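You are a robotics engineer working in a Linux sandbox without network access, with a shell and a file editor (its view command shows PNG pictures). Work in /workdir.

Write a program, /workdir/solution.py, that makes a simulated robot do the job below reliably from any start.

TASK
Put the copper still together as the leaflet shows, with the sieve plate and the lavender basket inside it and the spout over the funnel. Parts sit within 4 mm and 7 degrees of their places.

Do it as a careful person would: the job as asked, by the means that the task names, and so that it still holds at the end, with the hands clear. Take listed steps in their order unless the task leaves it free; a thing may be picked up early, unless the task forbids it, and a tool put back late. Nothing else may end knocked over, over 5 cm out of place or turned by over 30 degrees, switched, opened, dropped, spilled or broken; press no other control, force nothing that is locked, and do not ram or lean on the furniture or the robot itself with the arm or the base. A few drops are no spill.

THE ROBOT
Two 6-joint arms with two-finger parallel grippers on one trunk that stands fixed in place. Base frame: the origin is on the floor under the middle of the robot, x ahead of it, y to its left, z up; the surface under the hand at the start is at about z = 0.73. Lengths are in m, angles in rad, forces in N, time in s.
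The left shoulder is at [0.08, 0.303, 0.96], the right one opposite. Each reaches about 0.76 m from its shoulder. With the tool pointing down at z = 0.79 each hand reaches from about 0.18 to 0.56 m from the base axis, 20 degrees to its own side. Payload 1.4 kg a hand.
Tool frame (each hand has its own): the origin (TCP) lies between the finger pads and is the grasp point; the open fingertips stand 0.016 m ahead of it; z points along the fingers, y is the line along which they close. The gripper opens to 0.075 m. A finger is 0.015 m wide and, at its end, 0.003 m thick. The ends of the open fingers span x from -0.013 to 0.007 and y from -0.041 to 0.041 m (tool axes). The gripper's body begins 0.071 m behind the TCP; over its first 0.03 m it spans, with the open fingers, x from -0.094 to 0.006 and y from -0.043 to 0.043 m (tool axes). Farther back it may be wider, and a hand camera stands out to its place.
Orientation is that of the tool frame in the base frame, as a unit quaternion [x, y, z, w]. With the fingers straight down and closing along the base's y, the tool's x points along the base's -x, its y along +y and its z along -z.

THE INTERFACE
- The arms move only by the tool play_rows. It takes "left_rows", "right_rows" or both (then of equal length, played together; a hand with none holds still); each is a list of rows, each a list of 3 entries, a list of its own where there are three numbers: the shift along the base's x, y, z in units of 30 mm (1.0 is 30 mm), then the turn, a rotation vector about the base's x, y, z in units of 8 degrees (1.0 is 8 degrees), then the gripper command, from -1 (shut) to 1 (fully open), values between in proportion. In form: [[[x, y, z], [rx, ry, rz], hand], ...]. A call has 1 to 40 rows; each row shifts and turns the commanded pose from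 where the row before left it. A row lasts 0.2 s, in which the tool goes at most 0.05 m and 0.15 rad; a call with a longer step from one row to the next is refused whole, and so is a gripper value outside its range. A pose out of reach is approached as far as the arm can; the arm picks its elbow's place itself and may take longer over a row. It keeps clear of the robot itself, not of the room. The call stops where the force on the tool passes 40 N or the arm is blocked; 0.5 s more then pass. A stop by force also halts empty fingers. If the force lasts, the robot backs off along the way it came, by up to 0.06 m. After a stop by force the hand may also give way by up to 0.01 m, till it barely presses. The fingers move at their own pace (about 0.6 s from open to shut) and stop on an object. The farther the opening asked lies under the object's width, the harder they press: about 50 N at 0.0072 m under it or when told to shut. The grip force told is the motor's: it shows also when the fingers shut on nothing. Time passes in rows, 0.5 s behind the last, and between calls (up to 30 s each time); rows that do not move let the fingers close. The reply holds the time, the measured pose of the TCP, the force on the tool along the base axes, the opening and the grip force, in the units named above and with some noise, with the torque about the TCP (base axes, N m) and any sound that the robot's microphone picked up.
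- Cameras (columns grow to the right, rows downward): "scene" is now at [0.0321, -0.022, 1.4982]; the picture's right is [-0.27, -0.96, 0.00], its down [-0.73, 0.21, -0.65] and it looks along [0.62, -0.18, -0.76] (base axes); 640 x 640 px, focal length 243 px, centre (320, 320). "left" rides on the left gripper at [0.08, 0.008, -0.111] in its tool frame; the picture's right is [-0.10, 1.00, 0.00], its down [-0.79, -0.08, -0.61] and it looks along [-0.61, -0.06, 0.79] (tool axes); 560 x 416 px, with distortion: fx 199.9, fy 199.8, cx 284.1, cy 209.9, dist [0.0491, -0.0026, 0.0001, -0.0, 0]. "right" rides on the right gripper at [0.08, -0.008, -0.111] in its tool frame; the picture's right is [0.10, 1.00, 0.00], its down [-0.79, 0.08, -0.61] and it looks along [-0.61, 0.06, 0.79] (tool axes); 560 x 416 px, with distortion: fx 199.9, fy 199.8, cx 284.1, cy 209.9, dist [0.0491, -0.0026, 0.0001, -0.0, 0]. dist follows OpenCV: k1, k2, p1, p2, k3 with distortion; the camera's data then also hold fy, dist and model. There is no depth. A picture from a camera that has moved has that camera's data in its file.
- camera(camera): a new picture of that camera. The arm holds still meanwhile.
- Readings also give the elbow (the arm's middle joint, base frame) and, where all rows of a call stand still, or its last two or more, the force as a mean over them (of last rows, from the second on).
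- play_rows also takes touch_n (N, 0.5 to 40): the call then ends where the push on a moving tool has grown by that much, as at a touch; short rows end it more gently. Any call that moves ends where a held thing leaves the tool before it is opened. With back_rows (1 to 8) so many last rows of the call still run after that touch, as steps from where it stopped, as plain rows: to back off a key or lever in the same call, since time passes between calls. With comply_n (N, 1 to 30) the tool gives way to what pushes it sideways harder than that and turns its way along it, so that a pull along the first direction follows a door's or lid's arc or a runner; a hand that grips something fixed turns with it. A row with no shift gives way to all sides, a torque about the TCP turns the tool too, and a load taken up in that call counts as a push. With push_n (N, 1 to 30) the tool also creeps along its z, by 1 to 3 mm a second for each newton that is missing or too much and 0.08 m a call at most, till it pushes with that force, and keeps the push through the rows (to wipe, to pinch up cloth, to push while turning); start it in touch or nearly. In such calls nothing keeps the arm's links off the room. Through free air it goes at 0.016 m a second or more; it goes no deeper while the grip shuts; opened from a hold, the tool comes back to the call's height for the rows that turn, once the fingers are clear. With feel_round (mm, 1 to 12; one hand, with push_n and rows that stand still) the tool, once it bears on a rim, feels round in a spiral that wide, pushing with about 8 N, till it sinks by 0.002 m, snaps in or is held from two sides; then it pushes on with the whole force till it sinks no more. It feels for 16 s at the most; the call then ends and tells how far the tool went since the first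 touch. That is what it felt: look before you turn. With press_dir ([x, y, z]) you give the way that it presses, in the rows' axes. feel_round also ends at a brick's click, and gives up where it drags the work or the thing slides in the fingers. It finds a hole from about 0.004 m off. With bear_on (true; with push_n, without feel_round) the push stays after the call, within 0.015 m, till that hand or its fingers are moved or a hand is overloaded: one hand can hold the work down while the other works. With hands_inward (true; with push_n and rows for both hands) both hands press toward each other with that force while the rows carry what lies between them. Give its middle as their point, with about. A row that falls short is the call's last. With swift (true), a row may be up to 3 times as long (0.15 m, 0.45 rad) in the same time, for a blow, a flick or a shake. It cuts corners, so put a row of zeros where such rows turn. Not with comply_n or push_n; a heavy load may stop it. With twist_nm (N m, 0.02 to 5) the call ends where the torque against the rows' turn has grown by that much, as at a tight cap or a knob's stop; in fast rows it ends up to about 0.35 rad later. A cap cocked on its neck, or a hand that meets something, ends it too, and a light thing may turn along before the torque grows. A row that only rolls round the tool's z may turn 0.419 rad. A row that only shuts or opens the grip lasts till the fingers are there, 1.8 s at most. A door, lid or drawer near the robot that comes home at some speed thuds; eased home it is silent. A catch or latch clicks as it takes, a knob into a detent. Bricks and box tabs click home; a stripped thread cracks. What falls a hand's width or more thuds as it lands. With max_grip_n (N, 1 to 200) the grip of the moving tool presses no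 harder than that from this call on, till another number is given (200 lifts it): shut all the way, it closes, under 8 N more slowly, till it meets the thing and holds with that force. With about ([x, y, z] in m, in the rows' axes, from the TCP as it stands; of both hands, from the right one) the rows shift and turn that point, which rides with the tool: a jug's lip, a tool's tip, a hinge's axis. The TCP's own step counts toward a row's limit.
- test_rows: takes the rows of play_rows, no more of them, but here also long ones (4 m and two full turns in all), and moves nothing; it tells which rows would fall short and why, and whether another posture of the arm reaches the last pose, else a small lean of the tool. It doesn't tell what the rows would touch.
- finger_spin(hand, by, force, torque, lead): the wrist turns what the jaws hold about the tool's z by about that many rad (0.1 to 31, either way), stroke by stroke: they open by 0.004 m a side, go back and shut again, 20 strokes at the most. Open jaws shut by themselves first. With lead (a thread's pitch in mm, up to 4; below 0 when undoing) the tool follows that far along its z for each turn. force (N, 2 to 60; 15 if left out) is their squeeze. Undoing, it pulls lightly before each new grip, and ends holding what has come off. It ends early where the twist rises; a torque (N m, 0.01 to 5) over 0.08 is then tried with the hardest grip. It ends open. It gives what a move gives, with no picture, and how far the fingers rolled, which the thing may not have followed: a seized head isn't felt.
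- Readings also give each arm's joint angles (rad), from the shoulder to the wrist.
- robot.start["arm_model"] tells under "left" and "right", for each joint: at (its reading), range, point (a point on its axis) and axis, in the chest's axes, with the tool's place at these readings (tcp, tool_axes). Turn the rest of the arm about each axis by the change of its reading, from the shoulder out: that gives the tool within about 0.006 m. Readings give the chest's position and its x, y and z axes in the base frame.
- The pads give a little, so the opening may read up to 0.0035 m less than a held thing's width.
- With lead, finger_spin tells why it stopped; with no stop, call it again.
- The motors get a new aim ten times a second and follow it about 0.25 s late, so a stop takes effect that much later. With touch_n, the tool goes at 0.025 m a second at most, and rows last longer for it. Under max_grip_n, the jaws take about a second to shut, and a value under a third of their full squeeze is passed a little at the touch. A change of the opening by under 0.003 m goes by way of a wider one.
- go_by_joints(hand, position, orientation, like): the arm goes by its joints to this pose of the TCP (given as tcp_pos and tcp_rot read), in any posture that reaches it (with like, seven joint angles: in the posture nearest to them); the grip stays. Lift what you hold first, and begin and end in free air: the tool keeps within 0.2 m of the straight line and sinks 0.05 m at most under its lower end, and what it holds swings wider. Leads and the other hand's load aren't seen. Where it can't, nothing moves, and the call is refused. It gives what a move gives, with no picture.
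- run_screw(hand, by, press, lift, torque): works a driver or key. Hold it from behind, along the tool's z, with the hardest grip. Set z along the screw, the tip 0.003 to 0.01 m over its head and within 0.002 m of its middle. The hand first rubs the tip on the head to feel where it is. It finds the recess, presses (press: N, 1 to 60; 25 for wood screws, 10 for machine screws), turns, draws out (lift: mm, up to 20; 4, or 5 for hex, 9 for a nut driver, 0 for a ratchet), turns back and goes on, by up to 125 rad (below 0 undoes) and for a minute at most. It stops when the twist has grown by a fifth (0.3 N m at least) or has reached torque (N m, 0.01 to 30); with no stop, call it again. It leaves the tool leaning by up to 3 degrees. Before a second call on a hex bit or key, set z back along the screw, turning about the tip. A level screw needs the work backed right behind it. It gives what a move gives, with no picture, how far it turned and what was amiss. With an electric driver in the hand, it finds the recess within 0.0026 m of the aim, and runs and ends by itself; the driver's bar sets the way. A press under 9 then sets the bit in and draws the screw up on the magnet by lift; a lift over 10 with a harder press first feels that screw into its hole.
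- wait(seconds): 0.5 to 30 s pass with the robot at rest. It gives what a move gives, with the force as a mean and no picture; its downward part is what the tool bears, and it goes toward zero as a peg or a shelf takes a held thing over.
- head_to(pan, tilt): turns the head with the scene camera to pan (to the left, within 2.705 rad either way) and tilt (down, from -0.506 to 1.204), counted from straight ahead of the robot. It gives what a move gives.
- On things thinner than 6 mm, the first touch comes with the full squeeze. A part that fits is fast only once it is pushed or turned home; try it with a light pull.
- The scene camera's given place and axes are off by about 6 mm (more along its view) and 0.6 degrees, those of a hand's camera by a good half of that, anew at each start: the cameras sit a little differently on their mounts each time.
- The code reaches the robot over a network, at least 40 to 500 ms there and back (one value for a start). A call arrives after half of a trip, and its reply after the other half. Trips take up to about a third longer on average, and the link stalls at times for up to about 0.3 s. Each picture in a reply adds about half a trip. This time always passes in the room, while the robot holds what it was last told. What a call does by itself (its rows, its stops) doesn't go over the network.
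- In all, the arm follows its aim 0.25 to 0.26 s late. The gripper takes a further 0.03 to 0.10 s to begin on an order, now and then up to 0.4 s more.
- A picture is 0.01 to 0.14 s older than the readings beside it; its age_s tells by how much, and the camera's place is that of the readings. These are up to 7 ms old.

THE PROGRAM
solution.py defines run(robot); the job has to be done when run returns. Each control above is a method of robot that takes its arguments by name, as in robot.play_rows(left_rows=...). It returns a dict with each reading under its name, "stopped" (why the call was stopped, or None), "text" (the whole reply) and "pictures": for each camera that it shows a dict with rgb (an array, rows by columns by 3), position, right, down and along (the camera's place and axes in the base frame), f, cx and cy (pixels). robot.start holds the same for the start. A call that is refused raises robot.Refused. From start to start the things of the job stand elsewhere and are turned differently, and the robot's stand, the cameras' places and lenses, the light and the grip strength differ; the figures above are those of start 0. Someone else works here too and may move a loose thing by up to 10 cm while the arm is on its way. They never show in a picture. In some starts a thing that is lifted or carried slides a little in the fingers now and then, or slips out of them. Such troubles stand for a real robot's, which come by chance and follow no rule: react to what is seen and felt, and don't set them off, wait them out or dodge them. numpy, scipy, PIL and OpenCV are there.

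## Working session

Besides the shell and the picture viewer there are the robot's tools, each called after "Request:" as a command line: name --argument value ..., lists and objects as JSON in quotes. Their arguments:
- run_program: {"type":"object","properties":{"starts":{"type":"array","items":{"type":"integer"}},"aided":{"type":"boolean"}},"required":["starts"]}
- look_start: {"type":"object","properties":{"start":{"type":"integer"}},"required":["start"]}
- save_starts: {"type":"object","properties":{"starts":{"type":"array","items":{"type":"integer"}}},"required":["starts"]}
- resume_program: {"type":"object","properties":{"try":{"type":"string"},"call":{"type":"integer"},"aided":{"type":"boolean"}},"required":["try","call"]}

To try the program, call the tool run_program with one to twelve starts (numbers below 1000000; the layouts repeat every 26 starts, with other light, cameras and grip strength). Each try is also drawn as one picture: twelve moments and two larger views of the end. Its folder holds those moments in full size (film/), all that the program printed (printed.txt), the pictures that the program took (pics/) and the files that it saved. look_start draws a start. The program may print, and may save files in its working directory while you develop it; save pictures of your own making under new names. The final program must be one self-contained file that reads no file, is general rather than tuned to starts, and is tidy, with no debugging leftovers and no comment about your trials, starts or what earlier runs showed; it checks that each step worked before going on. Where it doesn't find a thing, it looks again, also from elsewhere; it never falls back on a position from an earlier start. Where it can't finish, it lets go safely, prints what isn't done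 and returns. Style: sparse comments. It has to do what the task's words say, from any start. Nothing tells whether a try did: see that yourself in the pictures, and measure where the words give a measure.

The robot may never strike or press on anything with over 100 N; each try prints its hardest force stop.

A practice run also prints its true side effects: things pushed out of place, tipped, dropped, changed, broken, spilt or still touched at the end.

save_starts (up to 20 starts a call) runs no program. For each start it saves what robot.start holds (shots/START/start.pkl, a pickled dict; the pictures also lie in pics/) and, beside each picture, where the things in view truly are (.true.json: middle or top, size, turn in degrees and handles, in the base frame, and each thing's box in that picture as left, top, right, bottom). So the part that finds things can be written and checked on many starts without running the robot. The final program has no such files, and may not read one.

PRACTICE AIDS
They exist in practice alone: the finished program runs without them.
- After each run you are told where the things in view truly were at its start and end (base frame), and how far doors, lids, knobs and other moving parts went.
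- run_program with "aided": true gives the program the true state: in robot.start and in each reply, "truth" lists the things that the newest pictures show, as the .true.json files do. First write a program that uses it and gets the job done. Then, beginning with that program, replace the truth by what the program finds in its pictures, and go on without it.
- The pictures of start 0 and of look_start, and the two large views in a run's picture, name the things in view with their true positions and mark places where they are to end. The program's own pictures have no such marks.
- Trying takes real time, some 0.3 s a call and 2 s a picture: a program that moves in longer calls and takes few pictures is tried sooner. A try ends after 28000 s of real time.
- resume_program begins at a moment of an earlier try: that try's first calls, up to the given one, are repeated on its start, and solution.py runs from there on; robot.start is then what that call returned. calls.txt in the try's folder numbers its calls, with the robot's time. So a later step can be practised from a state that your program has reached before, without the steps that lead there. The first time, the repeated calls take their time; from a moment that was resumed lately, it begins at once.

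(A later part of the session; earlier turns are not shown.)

View /workdir/runs/004_start0/film.png

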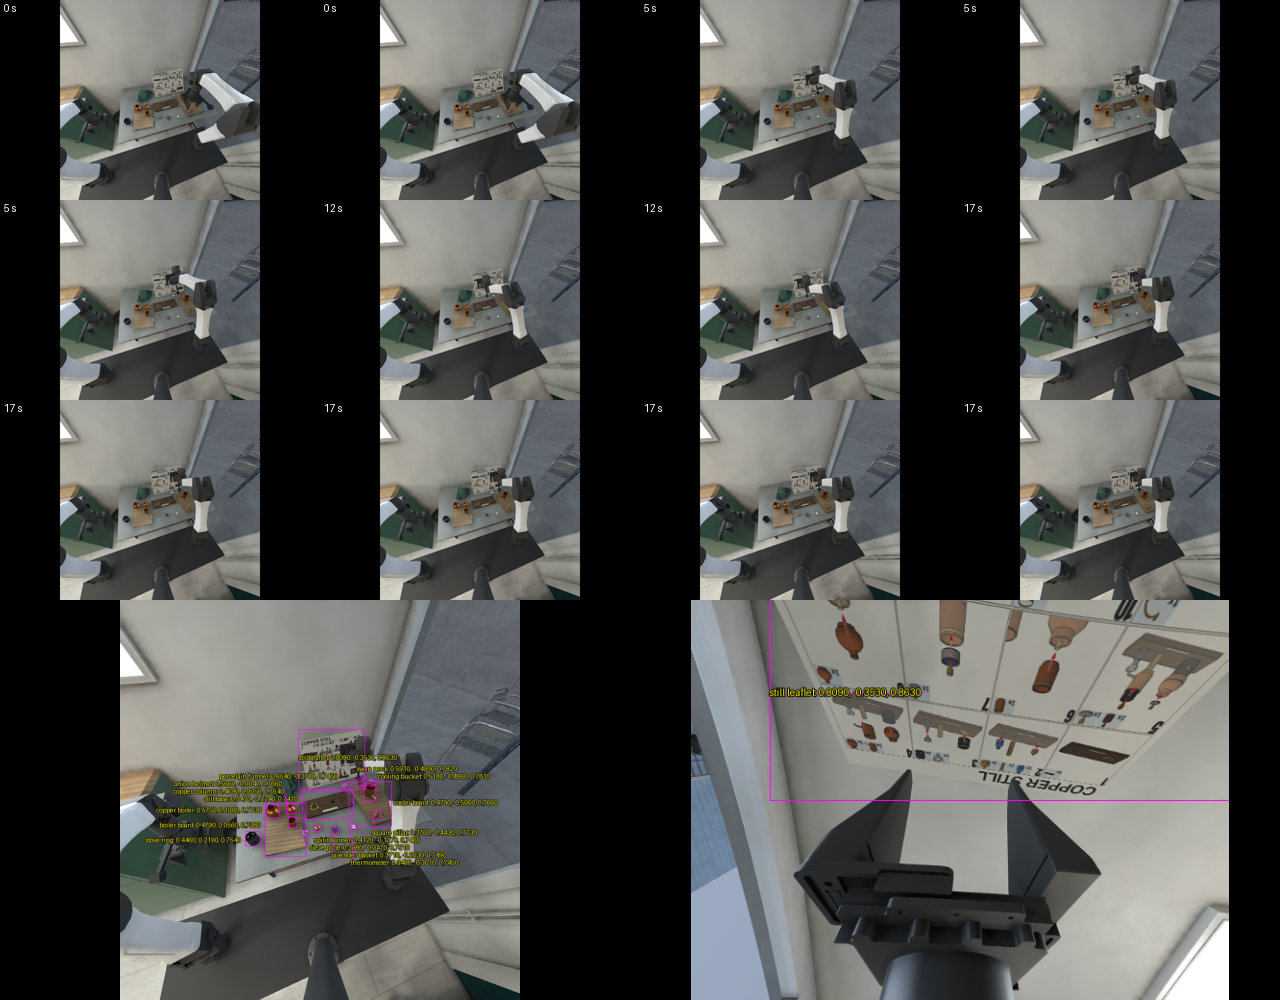

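```bash
cd /workdir; mkdir -p dev; cat > dev/mont.py <<'E'
import sys,cv2,numpy as np
# usage: mont.py out scale cols rot files...
out,sc,cols,rot=sys.argv[1],float(sys.argv[2]),int(sys.argv[3]),int(sys.argv[4])
ims=[]
for f in sys.argv[5:]:
    crop=None
    if ':' in f: f,c=f.split(':');crop=[int(x) for x in c.split(',')]
    im=cv2.imread(f)
    if crop: im=im[crop[1]:crop[3],crop[0]:crop[2]]
    if rot: im=im[::-1,::-1]
    im=cv2.resize(im,None,fx=sc,fy=sc,interpolation=cv2.INTER_CUBIC if sc>1 else cv2.INTER_AREA)
    cv2.putText(im,'/'.join(f.split('/')[-3::2]),(3,12),0,.45,(0,255,255),1);ims.append(im)
H=max(i.shape[0] for i in ims);W=max(i.shape[1] for i in ims)
M=np.zeros((H*((len(ims)+cols-1)//cols),W*cols,3),np.uint8)
for k,i in enumerate(ims): M[k//cols*H:k//cols*H+i.shape[0],k%cols*W:k%cols*W+i.shape[1]]=i
cv2.imwrite(out,M)
E
python3 dev/mont.py /tmp/a.png 1.7 2 1 $(for i in 002 004 007 009 012 014; do echo runs/004_start0/pics/${i}_right.png:0,0,560,300; done)
```

```text
(no output)
```

View /tmp/a.png

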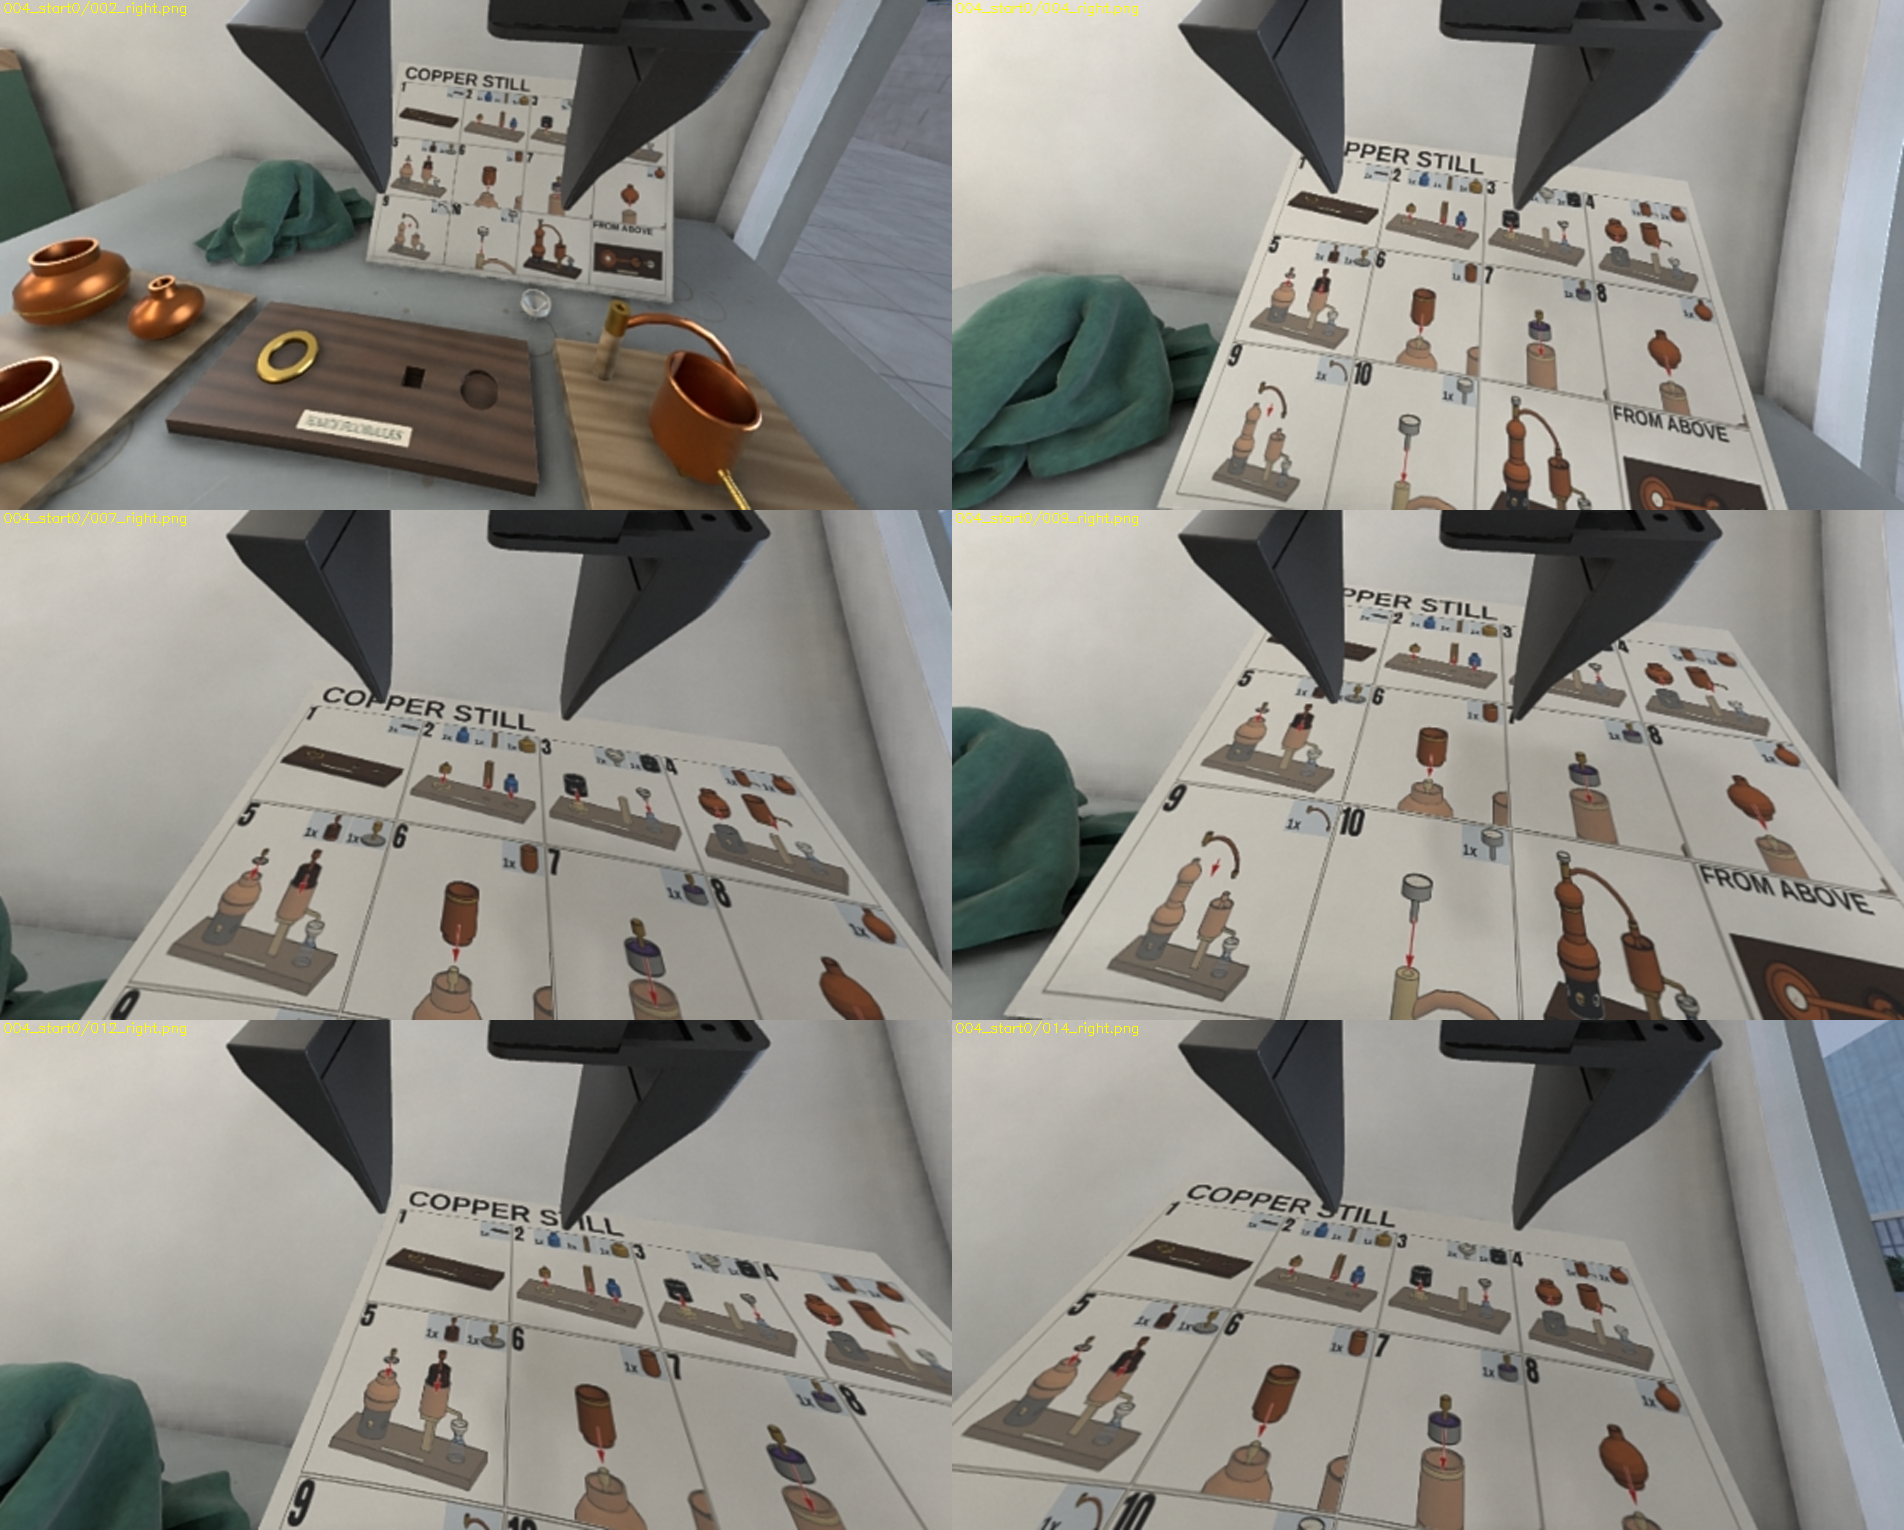

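```bash
cd /workdir; python3 dev/mont.py /tmp/a.png 1.15 4 0 $(for i in 2 3 4 5 6 7 8 9 11 12 13 14 15 17 22 23; do echo shots/$i/pics/000_scene.png:120,170,520,470; done); python3 dev/mont.py /tmp/b.png 0.85 4 1 $(for i in 3 5 8 9 12 13 14 15 17 19 22 23; do echo shots/$i/pics/000_left.png:0,0,560,290  shots/$i/pics/000_right.png:0,0,560,290; done)
```

```text
(no output)
```

View /tmp/a.png

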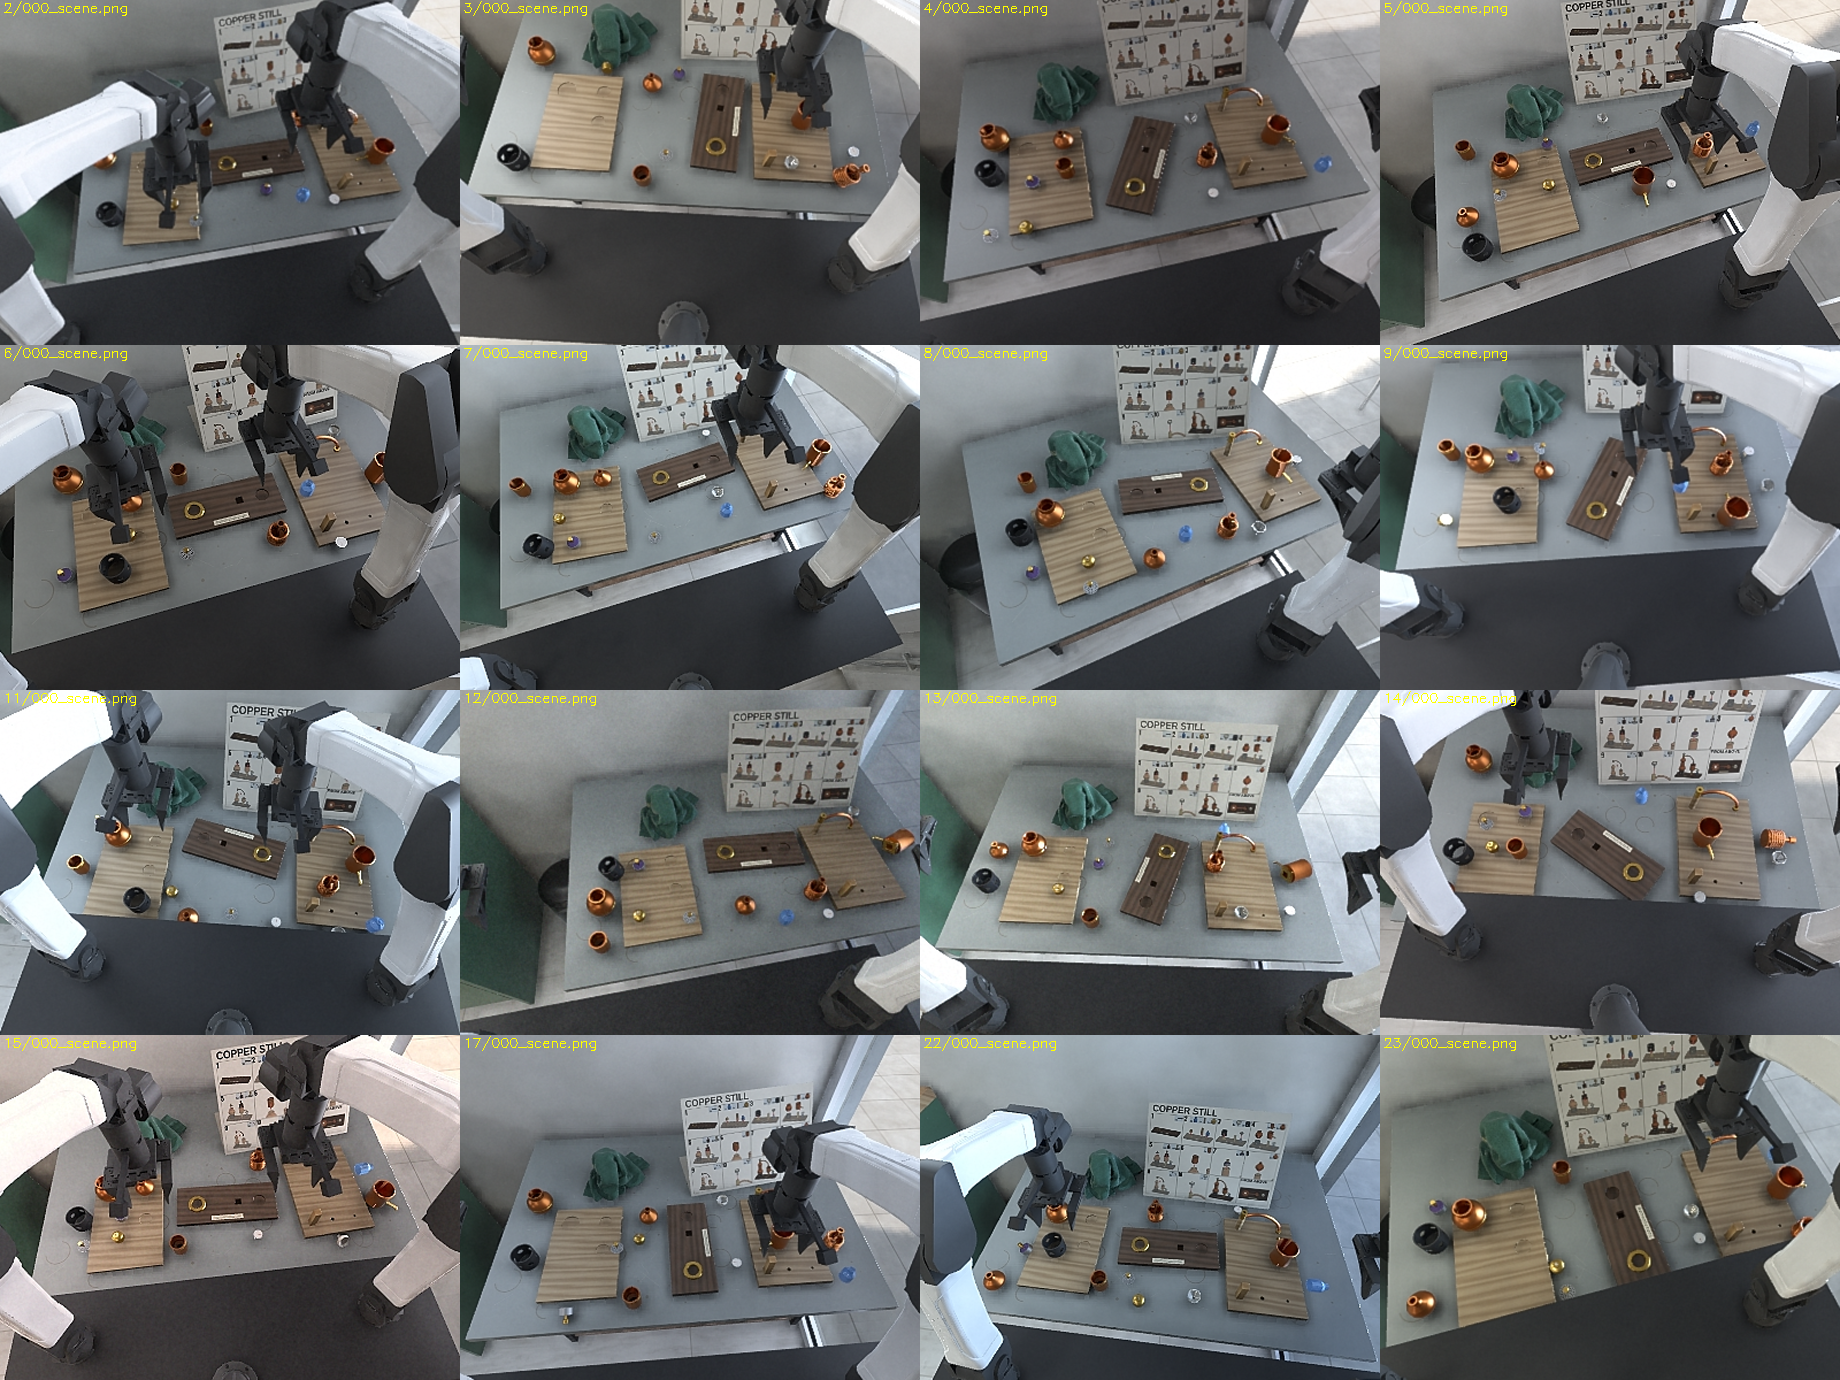

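View /tmp/b.png

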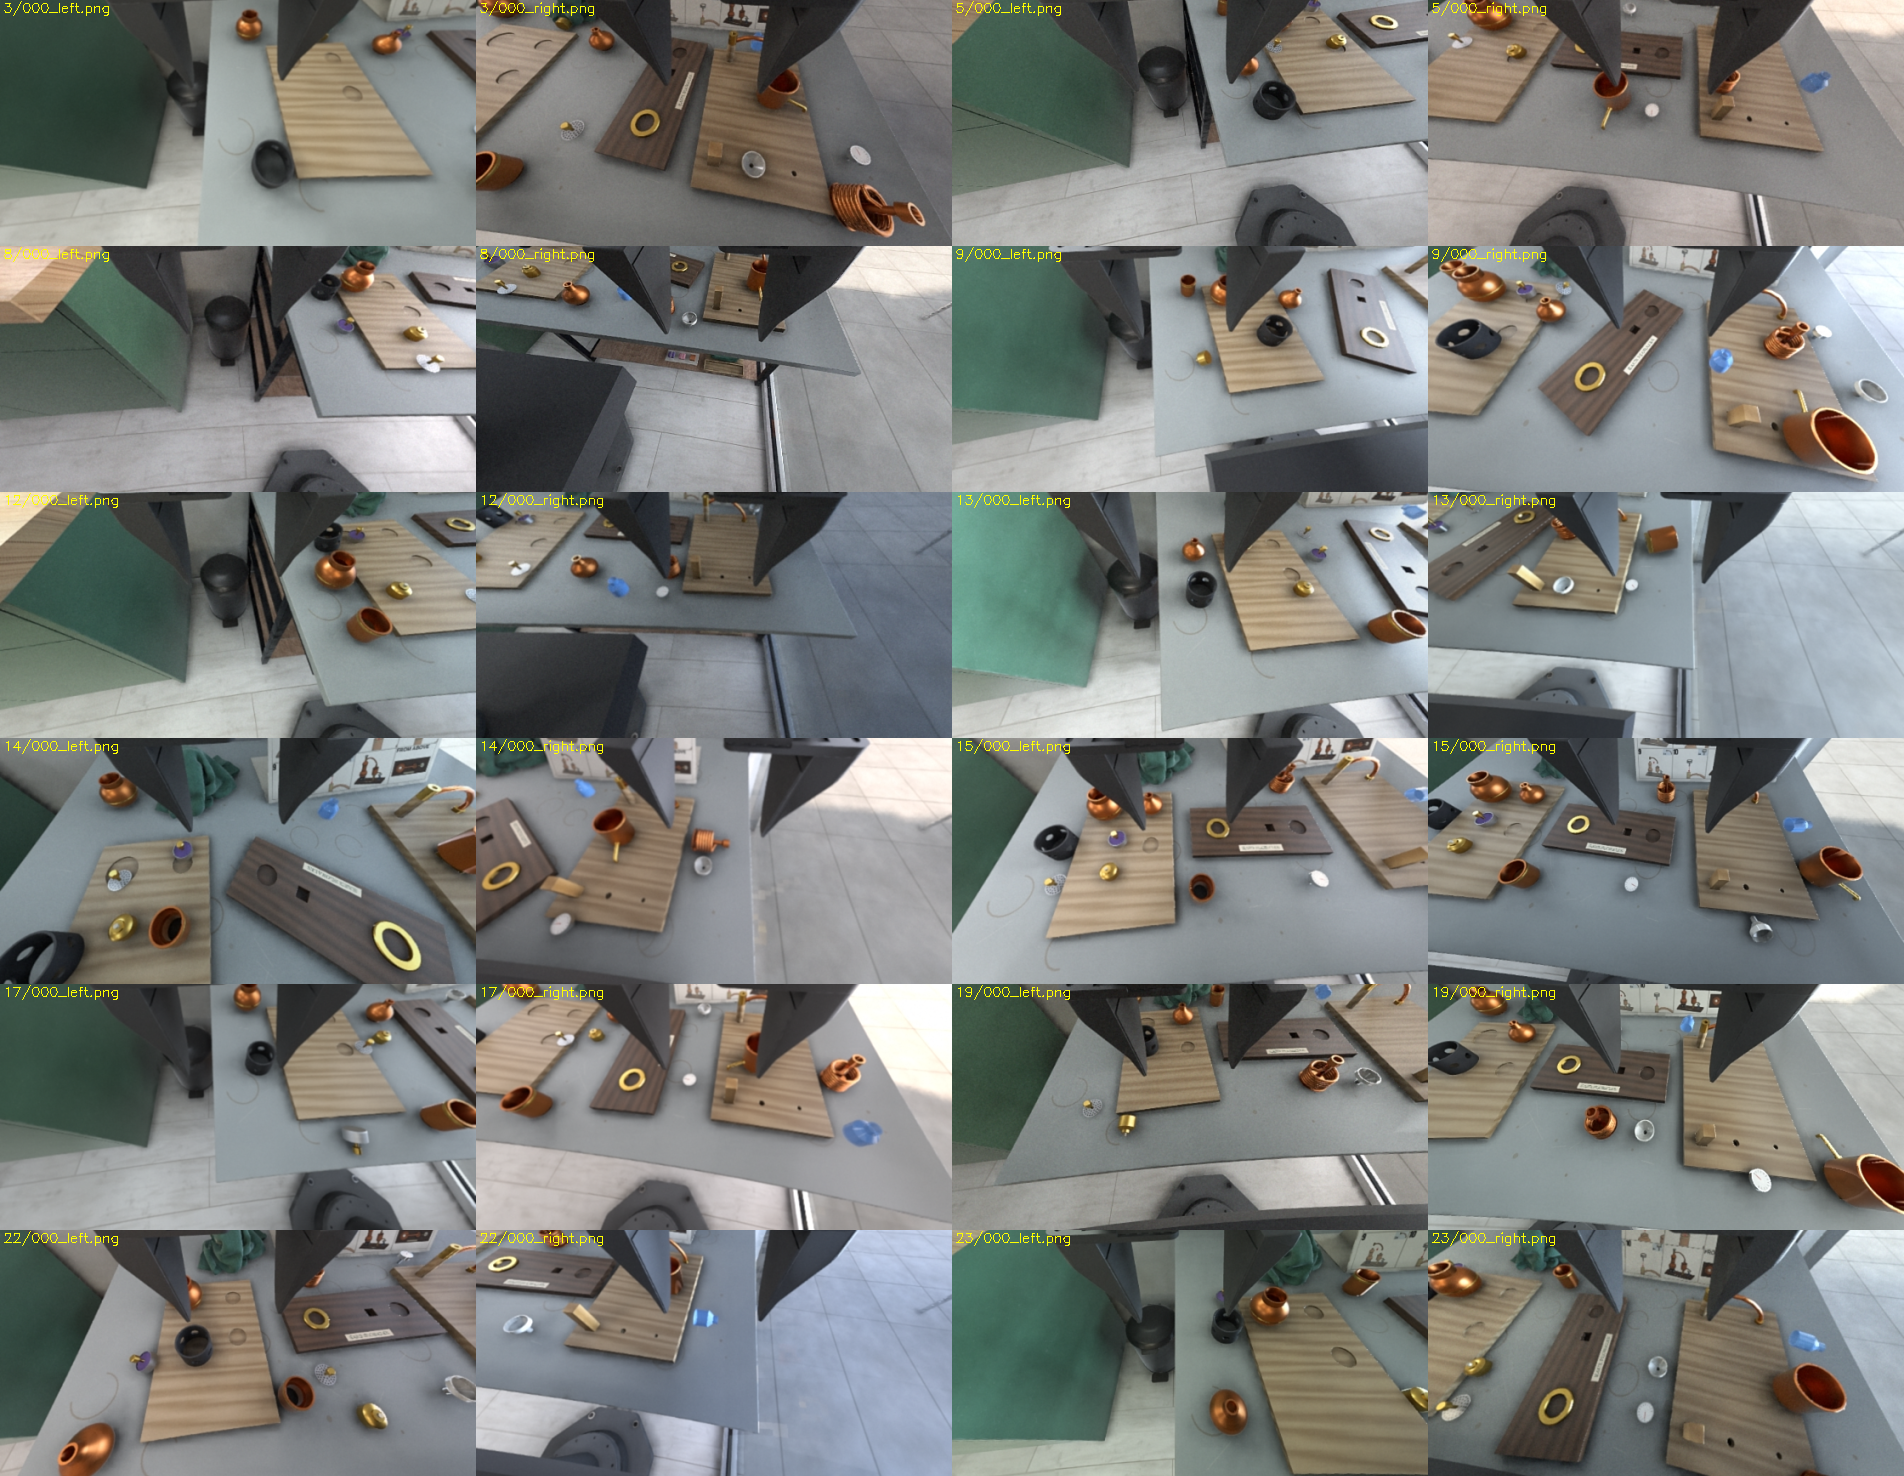

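```bash
cd /workdir; cat > dev/kin0.py <<'E'
import pickle,numpy as np
from scipy.spatial.transform import Rotation as Rot
np.set_printoptions(precision=4,suppress=True,linewidth=160)
for s in [0,1,5,11]:
    d=pickle.load(open(f'shots/{s}/start.pkl','rb'))
    print(d['chest position'])
    for h in ['left','right']:
        m=d['arm_model'][h]
        P=np.array(m['point']);A=np.array(m['axis']);t=np.array(m['tcp']);R=np.array(m['tool_axes']).T
        tgt=np.array([0,0,0,np.pi/2,np.pi/2,np.pi/2,0])
        for j in range(7):
            if j==2: continue
            Q=Rot.from_rotvec(A[j]/np.linalg.norm(A[j])*(tgt[j]-m['at'][j])).as_matrix()
            P[j+1:]=(P[j+1:]-P[j])@Q.T+P[j];A[j+1:]=A[j+1:]@Q.T;t=Q@(t-P[j])+P[j];R=Q@R
        print(h,P[[0,1,3,4,5,6]].ravel(),t,R.ravel().round(3))
        c=d['pictures'][h];Rt=np.array(m['tool_axes']).T
        print('   cam',Rt.T@(c['position']-np.array(m['tcp'])-d['chest position']),(Rt.T@np.array([c['right'],c['down'],c['along']]).T).T.ravel(),c['f'],c['fy'],c['cx'],c['cy'],c['dist'])
E
python3 dev/kin0.py
```

```text
[-0.0, -0.0001, 0.96]
left [ 0.06    0.3    -0.0409  0.08    0.3    -0.      0.08    0.3     0.264   0.325   0.3     0.324   0.3645  0.3     0.25    0.325   0.3001  0.2147] [0.281  0.3    0.0838] [-1. -0.  0. -0.  1.  0. -0.  0. -1.]
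   cam [ 0.08    0.0086 -0.1115] [-0.0975  0.9952  0.0012 -0.7884 -0.0764 -0.6103 -0.6075 -0.0605  0.7921] 199.9 199.8 284.1 209.9 [ 0.0491 -0.0026  0.0001 -0.      0.    ]
right [ 0.06   -0.3    -0.0409  0.08   -0.3     0.      0.08   -0.3     0.264   0.325  -0.2999  0.324   0.3645 -0.3     0.25    0.325  -0.3     0.2147] [ 0.281  -0.3     0.0837] [-1.  0. -0.  0.  1.  0.  0.  0. -1.]
   cam [ 0.0815 -0.0085 -0.1114] [ 0.0975  0.9952  0.0007 -0.7883  0.0777 -0.6104 -0.6076  0.059   0.7921] 199.9 199.8 284.1 209.9 [ 0.0491 -0.0026  0.0001 -0.      0.    ]
[0.0, 0.0002, 0.9598]
left [ 0.06    0.3    -0.0409  0.08    0.3     0.      0.08    0.3     0.264   0.325   0.2999  0.324   0.3645  0.3     0.25    0.325   0.3     0.2147] [0.2811 0.3    0.0837] [-1.  0. -0.  0.  1. -0.  0. -0. -1.]
   cam [ 0.0812  0.0074 -0.1119] [-0.0991  0.9951  0.0009 -0.7865 -0.0777 -0.6128 -0.6096 -0.0615  0.7903] 199.9 199.8 284.1 209.9 [ 0.0491 -0.0026  0.0001 -0.      0.    ]
right [ 0.06   -0.3    -0.0409  0.08   -0.3     0.      0.0799 -0.3     0.264   0.325  -0.3     0.324   0.3645 -0.3     0.2501  0.325  -0.3     0.2147] [ 0.281  -0.3     0.0837] [-1.  0.  0.  0.  1.  0. -0.  0. -1.]
   cam [ 0.0789 -0.0078 -0.1117] [ 0.0959  0.9955  0.0009 -0.7868  0.0763 -0.6126 -0.6099  0.058   0.7904] 199.9 199.8 284.1 209.9 [ 0.0491 -0.0026  0.0001 -0.      0.    ]
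[-0.0, -0.0001, 0.96]
left [ 0.06    0.3    -0.0409  0.08    0.2999 -0.      0.08    0.2999  0.264   0.325   0.3     0.324   0.3645  0.3     0.25    0.325   0.2999  0.2147] [0.281  0.2999 0.0837] [-1. -0. -0. -0.  1. -0.  0. -0. -1.]
   cam [ 0.0806  0.0076 -0.1112] [-0.0983  0.9952 -0.0005 -0.7864 -0.0779 -0.6128 -0.6098 -0.0599  0.7903] 199.9 199.8 284.1 209.9 [ 0.0491 -0.0026  0.0001 -0.      0.    ]
right [ 0.06   -0.3    -0.0409  0.08   -0.3     0.      0.08   -0.3     0.264   0.325  -0.3     0.324   0.3645 -0.3     0.25    0.325  -0.3     0.2147] [ 0.2811 -0.3     0.0837] [-1. -0.  0. -0.  1. -0.  0. -0. -1.]
   cam [ 0.0795 -0.0072 -0.1113] [ 0.0963  0.9954 -0.0004 -0.7867  0.076  -0.6127 -0.6098  0.0593  0.7904] 199.9 199.8 284.1 209.9 [ 0.0491 -0.0026  0.0001 -0.      0.    ]
[-0.0, -0.0001, 0.9601]
left [ 0.06    0.3    -0.0409  0.08    0.3     0.      0.08    0.3     0.264   0.325   0.2999  0.324   0.3645  0.3     0.25    0.325   0.3     0.2147] [0.281  0.3    0.0837] [-1.  0. -0.  0.  1. -0.  0. -0. -1.]
   cam [ 0.0807  0.0081 -0.1113] [-0.0978  0.9952  0.0004 -0.7877 -0.0773 -0.6112 -0.6083 -0.0602  0.7915] 199.9 199.8 284.1 209.9 [ 0.0491 -0.0026  0.0001 -0.      0.    ]
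right [ 0.06   -0.3    -0.0409  0.08   -0.3     0.      0.08   -0.3     0.264   0.325  -0.2999  0.324   0.3645 -0.2999  0.2499  0.325  -0.2999  0.2147] [ 0.281  -0.2999  0.0836] [-1. -0.  0. -0.  1. -0. -0. -0. -1.]
   cam [ 0.0792 -0.0087 -0.1113] [ 0.0967  0.9953 -0.0001 -0.7878  0.0764 -0.6114 -0.6084  0.0592  0.7914] 199.9 199.8 284.1 209.9 [ 0.0491 -0.0026  0.0001 -0.      0.    ]
```

```bash
cd /workdir; cat > dev/ex.py <<'E'
import numpy as np, pickle, time, cv2
from scipy.spatial.transform import Rotation as Rot
np.set_printoptions(precision=4,suppress=True,linewidth=170)
DOWN=np.diag([-1.,1,-1])
SIDE={'left':1,'right':-1}
def rx(a): return Rot.from_euler('x',a).as_matrix()
def ry(a): return Rot.from_euler('y',a).as_matrix()
def rz(a): return Rot.from_euler('z',a).as_matrix()
def T_(R,p):
    T=np.eye(4);T[:3,:3]=R;T[:3,3]=p;return T
def ori(head,tilt,roll=0):
    return rz(np.radians(head))@ry(-np.radians(tilt))@DOWN@rz(np.radians(roll))
FA=np.hypot(.245,.06);FO=np.arctan2(.06,.245)
LO=np.array([-2.5,-1.53,.035,-1.535,-1.535,-2.059]);HI=np.array([2.5,2.05,3.05,1.535,1.535,2.059])
def canon(h,q):
    s=SIDE[h];return np.array([-s*q[0],q[1],q[3],q[4],s*(q[5]-np.pi/2),s*q[6]])
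def fk(h,q):
    A=rz(q[0]);p=np.array([.06,.3*SIDE[h],.96])+A@[.02,0,0]
    p=p+A@ry(q[1])@[0,0,.264];p=p+A@ry(q[1]+q[2]-np.pi/2)@[.245,0,.06]
    B=A@ry(q[1]+q[2]+q[3]-np.pi);p=p+B@[0,0,-.074];R=B@rx(q[4])@rz(q[5])@DOWN
    return T_(R,p+R@[.044,0,.1663])
def ik(h,T,margin=0.03):
    R=T[:3,:3];W=T[:3,3]-R@[.044,0,.1663]-[.06,.3*SIDE[h],.96]
    a=np.arctan2(W[1],W[0]);ph,b5,b6=Rot.from_matrix(rz(-a)@R@DOWN).as_euler('YXZ')
    r=np.hypot(W[0],W[1])-.02+.074*np.sin(ph);z=W[2]+.074*np.cos(ph);d=np.hypot(r,z)
    c=(d*d-.264**2-FA**2)/(2*.264*FA)
    if abs(c)>.985: return None
    e=np.arccos(c);q2=np.arctan2(r,z)-np.arctan2(FA*np.sin(e),.264+FA*np.cos(e));q3=e+FO
    q=np.array([a,q2,q3,ph+np.pi-q2-q3,b5,b6])
    return q if np.all(q>LO+margin) and np.all(q<HI-margin) else None
CAM={'left':T_(np.array([[-0.0978,0.9952,0.0004],[-0.7877,-0.0773,-0.6112],[-0.6083,-0.0602,0.7915]]).T,[.080,.008,-.1113]),
     'right':T_(np.array([[0.0967,0.9953,0.],[-0.7877,0.0764,-0.6114],[-0.6084,0.0592,0.7914]]).T,[.080,-.008,-.1113])}
for c in CAM.values(): c[:3,:3]=Rot.from_matrix(c[:3,:3]).as_matrix()
def pose(r,h): return T_(Rot.from_quat(r[h+'_tcp_rot']).as_matrix(),r[h+'_tcp_pos'])
class Bot:
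    def __init__(s,robot):
        s.robot=robot;s.r=dict(robot.start);s.g={h:2*s.r[h+'_grip_width']/.075-1 for h in SIDE};s.log=[];s.truth={}
        s.g={h:float(np.clip(v,-1,1)) for h,v in s.g.items()}
        s.note(robot.start)
    def note(s,r):
        s.r.update(r)
        for t in r.get('truth',[]): s.truth[t['name']]=t
        return r
    def T(s,h): return pose(s.r,h)
    def q(s,h): return canon(h,s.r[h+'_joint angles'])
    def path(s,h,Ts,still=0,**kw):
        rows=[];P=s.T(h)
        for T in Ts:
            rows.append([list((T[:3,3]-P[:3,3])/.03),list(np.degrees(Rot.from_matrix(T[:3,:3]@P[:3,:3].T).as_rotvec())/8),s.g[h]]);P=T
        rows+=[[[0,0,0],[0,0,0],s.g[h]]]*still
        for i in range(0,len(rows),40): r=s.note(s.robot.play_rows(**{h+'_rows':rows[i:i+40]},**kw))
        if r['stopped']: print('STOP',r['stopped'])
        return r
    def line(s,h,T,step=.03,still=1,**kw):
        P=s.T(h);d=T[:3,3]-P[:3,3];w=Rot.from_matrix(T[:3,:3]@P[:3,:3].T).as_rotvec()
        n=int(max(np.linalg.norm(d)/step,np.linalg.norm(w)/.12))+1
        return s.path(h,[T_(Rot.from_rotvec(w*k/n).as_matrix()@P[:3,:3],P[:3,3]+d*k/n) for k in range(1,n+1)],still,**kw)
    def joint(s,h,T,zmin=0,still=2):
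        q0=s.q(h);q1=ik(h,T,0.0)
        n=2
        while True:
            Ts=[fk(h,q0+(q1-q0)*k/n) for k in range(1,n+1)];L=[s.T(h)]+Ts
            if all(np.linalg.norm(a[:3,3]-b[:3,3])<.04 and Rot.from_matrix(a[:3,:3]@b[:3,:3].T).magnitude()<.135 for a,b in zip(L,L[1:])): break
            n+=1
        return s.path(h,Ts,still)
    def grip(s,h,g,n=1,**kw):
        s.g[h]=g;return s.path(h,[],n,**kw)
    def pic(s,c,tag=''):
        r=s.note(s.robot.camera(camera=c));p=r['pictures'][c]
        s.log.append(dict(cam=c,tag=tag,pic=p,truth=r.get('truth'),q={h:s.q(h) for h in SIDE},T={h:s.T(h) for h in SIDE},w={h:s.r[h+'_grip_width'] for h in SIDE},t=s.r['t']))
        return p
    def save(s): pickle.dump(s.log,open('log.pkl','wb'))
E
cat > solution.py <<'E'
import sys; sys.path.insert(0,'/workdir/dev')
from ex import *
def run(robot):
    b=Bot(robot)
    for h in SIDE: print(fk(h,b.q(h))-b.T(h), ik(h,b.T(h),0),b.q(h))
    h='right'
    T=T_(ori(10,20),[.48,-.22,.92]);b.joint(h,T)
    def show(tag,r):
        P=b.T(h);print(tag,(P[:3,3]-T[:3,3])*1000,np.degrees(Rot.from_matrix(P[:3,:3]@T[:3,:3].T).as_rotvec()),r[h+'_contact_force'],b.q(h),r['t'])
    for i in range(4): show('zero',b.path(h,[],1))
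    show('wait',b.note(robot.wait(seconds=2)))
    for ax in range(3):
        for sg in [1,-1]:
            for i in range(6):
                d=[0,0,0];d[ax]=sg/30
                show('ax%d %d'%(ax,sg),b.note(robot.play_rows(right_rows=[[d,[0,0,0],1]])))
    for sg in [1,-1]:
        for i in range(4):
            show('rot',b.note(robot.play_rows(right_rows=[[[0,0,0],[0,sg/16,0],1]])))
    for i in range(6): show('fix',b.line(h,T,still=0))
    for g in [0,-.5,-1,1]:
        r=b.grip(h,g);print(r['right_grip_width'],r['right_grip_force'],r['t']);b.pic(h)
    t=time.time();b.pic('scene');print(time.time()-t);t=time.time();b.pic('left');print(time.time()-t)
    b.save()
E
```

```text
(no output)
```

Request:
run_program --starts '[0]' --aided true

```text
start 0: the program ran to its end; ended at 76 s after 66 calls; force stops 0; side effects: none; picture: runs/005_start0/film.png
truly, at the start (base frame, m): still base middle [0.547, -0.224, 0.741], turned -89.0 degrees; spirit burner middle [0.412, -0.117, 0.746], turned -32.0 degrees; stove ring middle [0.446, 0.219, 0.754], turned -94.0 degrees; copper boiler middle [0.575, 0.1, 0.773], turned -95.0 degrees; sieve plate middle [0.398, -0.047, 0.751], turned 150.0 degrees; copper column middle [0.469, 0.005, 0.764], turned -95.0 degrees; lavender basket middle [0.371, -0.203, 0.749], turned -60.0 degrees; onion helmet middle [0.566, -0.004, 0.766], turned -95.0 degrees; square pillar middle [0.37, -0.443, 0.773], turned -87.0 degrees; blue receiving flask middle [0.343, -0.655, 0.754], turned -134.0 degrees; porcelain funnel middle [0.654, -0.378, 0.745], turned 126.0 degrees; cooling bucket middle [0.518, -0.496, 0.781], turned -166.0 degrees; cooling coil middle [0.465, -0.638, 0.769], turned 104.0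 degrees; swan neck middle [0.591, -0.499, 0.782], turned -87.0 degrees; thermometer middle [0.348, -0.301, 0.745], turned -158.0 degrees; boiler board middle [0.479, 0.056, 0.736], turned -95.0 degrees
truly, at the end (base frame, m): still base middle [0.547, -0.224, 0.741], turned -89.0 degrees; spirit burner middle [0.412, -0.117, 0.746], turned -32.0 degrees; stove ring middle [0.446, 0.219, 0.754], turned -94.0 degrees; copper boiler middle [0.575, 0.1, 0.773], turned -95.0 degrees; sieve plate middle [0.398, -0.047, 0.751], turned 150.0 degrees; copper column middle [0.469, 0.005, 0.764], turned -95.0 degrees; lavender basket middle [0.371, -0.203, 0.749], turned -60.0 degrees; onion helmet middle [0.566, -0.004, 0.766], turned -95.0 degrees; square pillar middle [0.37, -0.443, 0.773], turned -87.0 degrees; porcelain funnel middle [0.654, -0.378, 0.745], turned 126.0 degrees; cooling bucket middle [0.518, -0.496, 0.781], turned -166.0 degrees; swan neck middle [0.591, -0.499, 0.782], turned -87.0 degrees; thermometer middle [0.348, -0.301, 0.745], turned -158.0 degrees; boiler board middle [0.479, 0.056, 0.736], turned -95.0 degrees; cooler board middle [0.479, -0.506, 0.766], turned -87.0 degrees; still leaflet middle [0.809, -0.353, 0.863], turned -88.0 degrees
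1.475   0.86   -0.0032 -0.016 ] 44.0
ax2 -1 [-0.2  0.8  2.6] [0.1655 0.4848 0.0536] [0.2, 0.3, 0.4] [ 0.19    0.464   1.475   0.86   -0.0022 -0.014 ] 45.1
ax2 -1 [0.  0.7 2.9] [0.1772 0.3529 0.0617] [3.3, 1.1, 0.3] [ 0.188   0.463   1.477   0.859  -0.0022 -0.014 ] 46.2
ax2 -1 [0.2 1.2 2.6] [0.1772 0.3529 0.0617] [-0.2, 0.3, 0.8] [ 0.19    0.464   1.477   0.859  -0.0022 -0.014 ] 47.3
ax2 -1 [-0.3  1.   1. ] [0.1655 0.4848 0.0536] [1.0, 0.6, -0.5] [ 0.19    0.464   1.484   0.852  -0.0022 -0.014 ] 48.5
ax2 -1 [-0.4  0.7 -0.3] [0.1772 0.3529 0.0617] [1.5, 0.9, 0.1] [ 0.188   0.464   1.487   0.846  -0.0022 -0.014 ] 49.6
ax2 -1 [-1.1  0.5 -2.1] [0.0629 0.3625 0.032 ] [0.7, 0.2, 0.9] [ 0.188   0.463   1.496   0.841  -0.0022 -0.014 ] 50.7
rot [-1.4  0.5 -0.9] [0.0433 0.5875 0.0355] [0.0, 0.6, -0.5] [ 0.19    0.464   1.489   0.85   -0.0022 -0.014 ] 51.9
rot [-0.6  0.7  0.1] [0.1361 0.8224 0.0588] [-1.4, -0.7, -0.7] [ 0.188   0.469   1.477   0.86   -0.0002 -0.014 ] 53.0
rot [-1.5 -0.1  0.2] [-0.1002  1.1612 -0.0979] [-3.3, -1.3, -1.2] [ 0.188   0.473   1.47    0.871  -0.0032 -0.014 ] 54.2
rot [-0.6 -0.1  0.2] [0.095  1.2916 0.0559] [-0.6, -0.3, -0.4] [ 0.187   0.478   1.463   0.876  -0.0002 -0.014 ] 55.3
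rot [0.1 0.  0.1] [-0.0273  1.3944  0.0378] [-2.1, 0.2, -0.8] [ 0.187   0.482   1.456   0.878  -0.0002 -0.014 ] 56.5
rot [ 0.3  0.4 -2. ] [ 0.022   1.0584 -0.0798] [1.4, -0.2, 1.0] [ 0.188   0.48    1.468   0.864  -0.0022 -0.014 ] 57.6
rot [ 0.   0.4 -2. ] [ 0.022   1.0584 -0.0798] [0.9, 0.2, 0.0] [ 0.188   0.478   1.473   0.86   -0.0022 -0.014 ] 58.7
rot [ 0.3  0.6 -2.4] [-0.0691  0.5777  0.0157] [0.4, -1.1, 0.8] [ 0.19    0.471   1.484   0.848  -0.0052 -0.014 ] 59.8
fix [-0.5 -0.6 -1.5] [ 0.1042  0.1198 -0.0741] [0.1, 1.0, -0.5] [ 0.187   0.459   1.499   0.834  -0.0032 -0.014 ] 61.0
fix [-0.4  0.2 -0.5] [ 0.114   0.0073 -0.0758] [-1.0, 0.0, -0.9] [ 0.188   0.459   1.496   0.838  -0.0032 -0.014 ] 62.1
fix [ 0.3 -1.2  1.2] [-0.101  -0.1247 -0.1171] [-0.9, 1.2, 0.1] [ 0.187   0.457   1.492   0.84   -0.0072 -0.012 ] 63.2
fix [0.1 0.4 1.3] [-0.1109 -0.2388 -0.0065] [1.4, -0.1, 0.9] [ 0.19    0.456   1.494   0.84   -0.0072 -0.014 ] 64.4
fix [-0.3  0.5  1.1] [-0.048  -0.1201  0.2399] [-1.4, -0.1, -0.7] [ 0.19    0.457   1.492   0.841  -0.0052 -0.009 ] 65.5
fix [0.2 1.5 1.1] [-0.048  -0.1201  0.2399] [-3.5, -1.3, -0.9] [ 0.192   0.457   1.492   0.841  -0.0032 -0.012 ] 66.6
0.0379 0.0 67.9
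0.0191 0.1 70.0
0.0 39.0 71.8
0.0745 0.1 74.0
1.0109450817108154
1.0547926425933838
```

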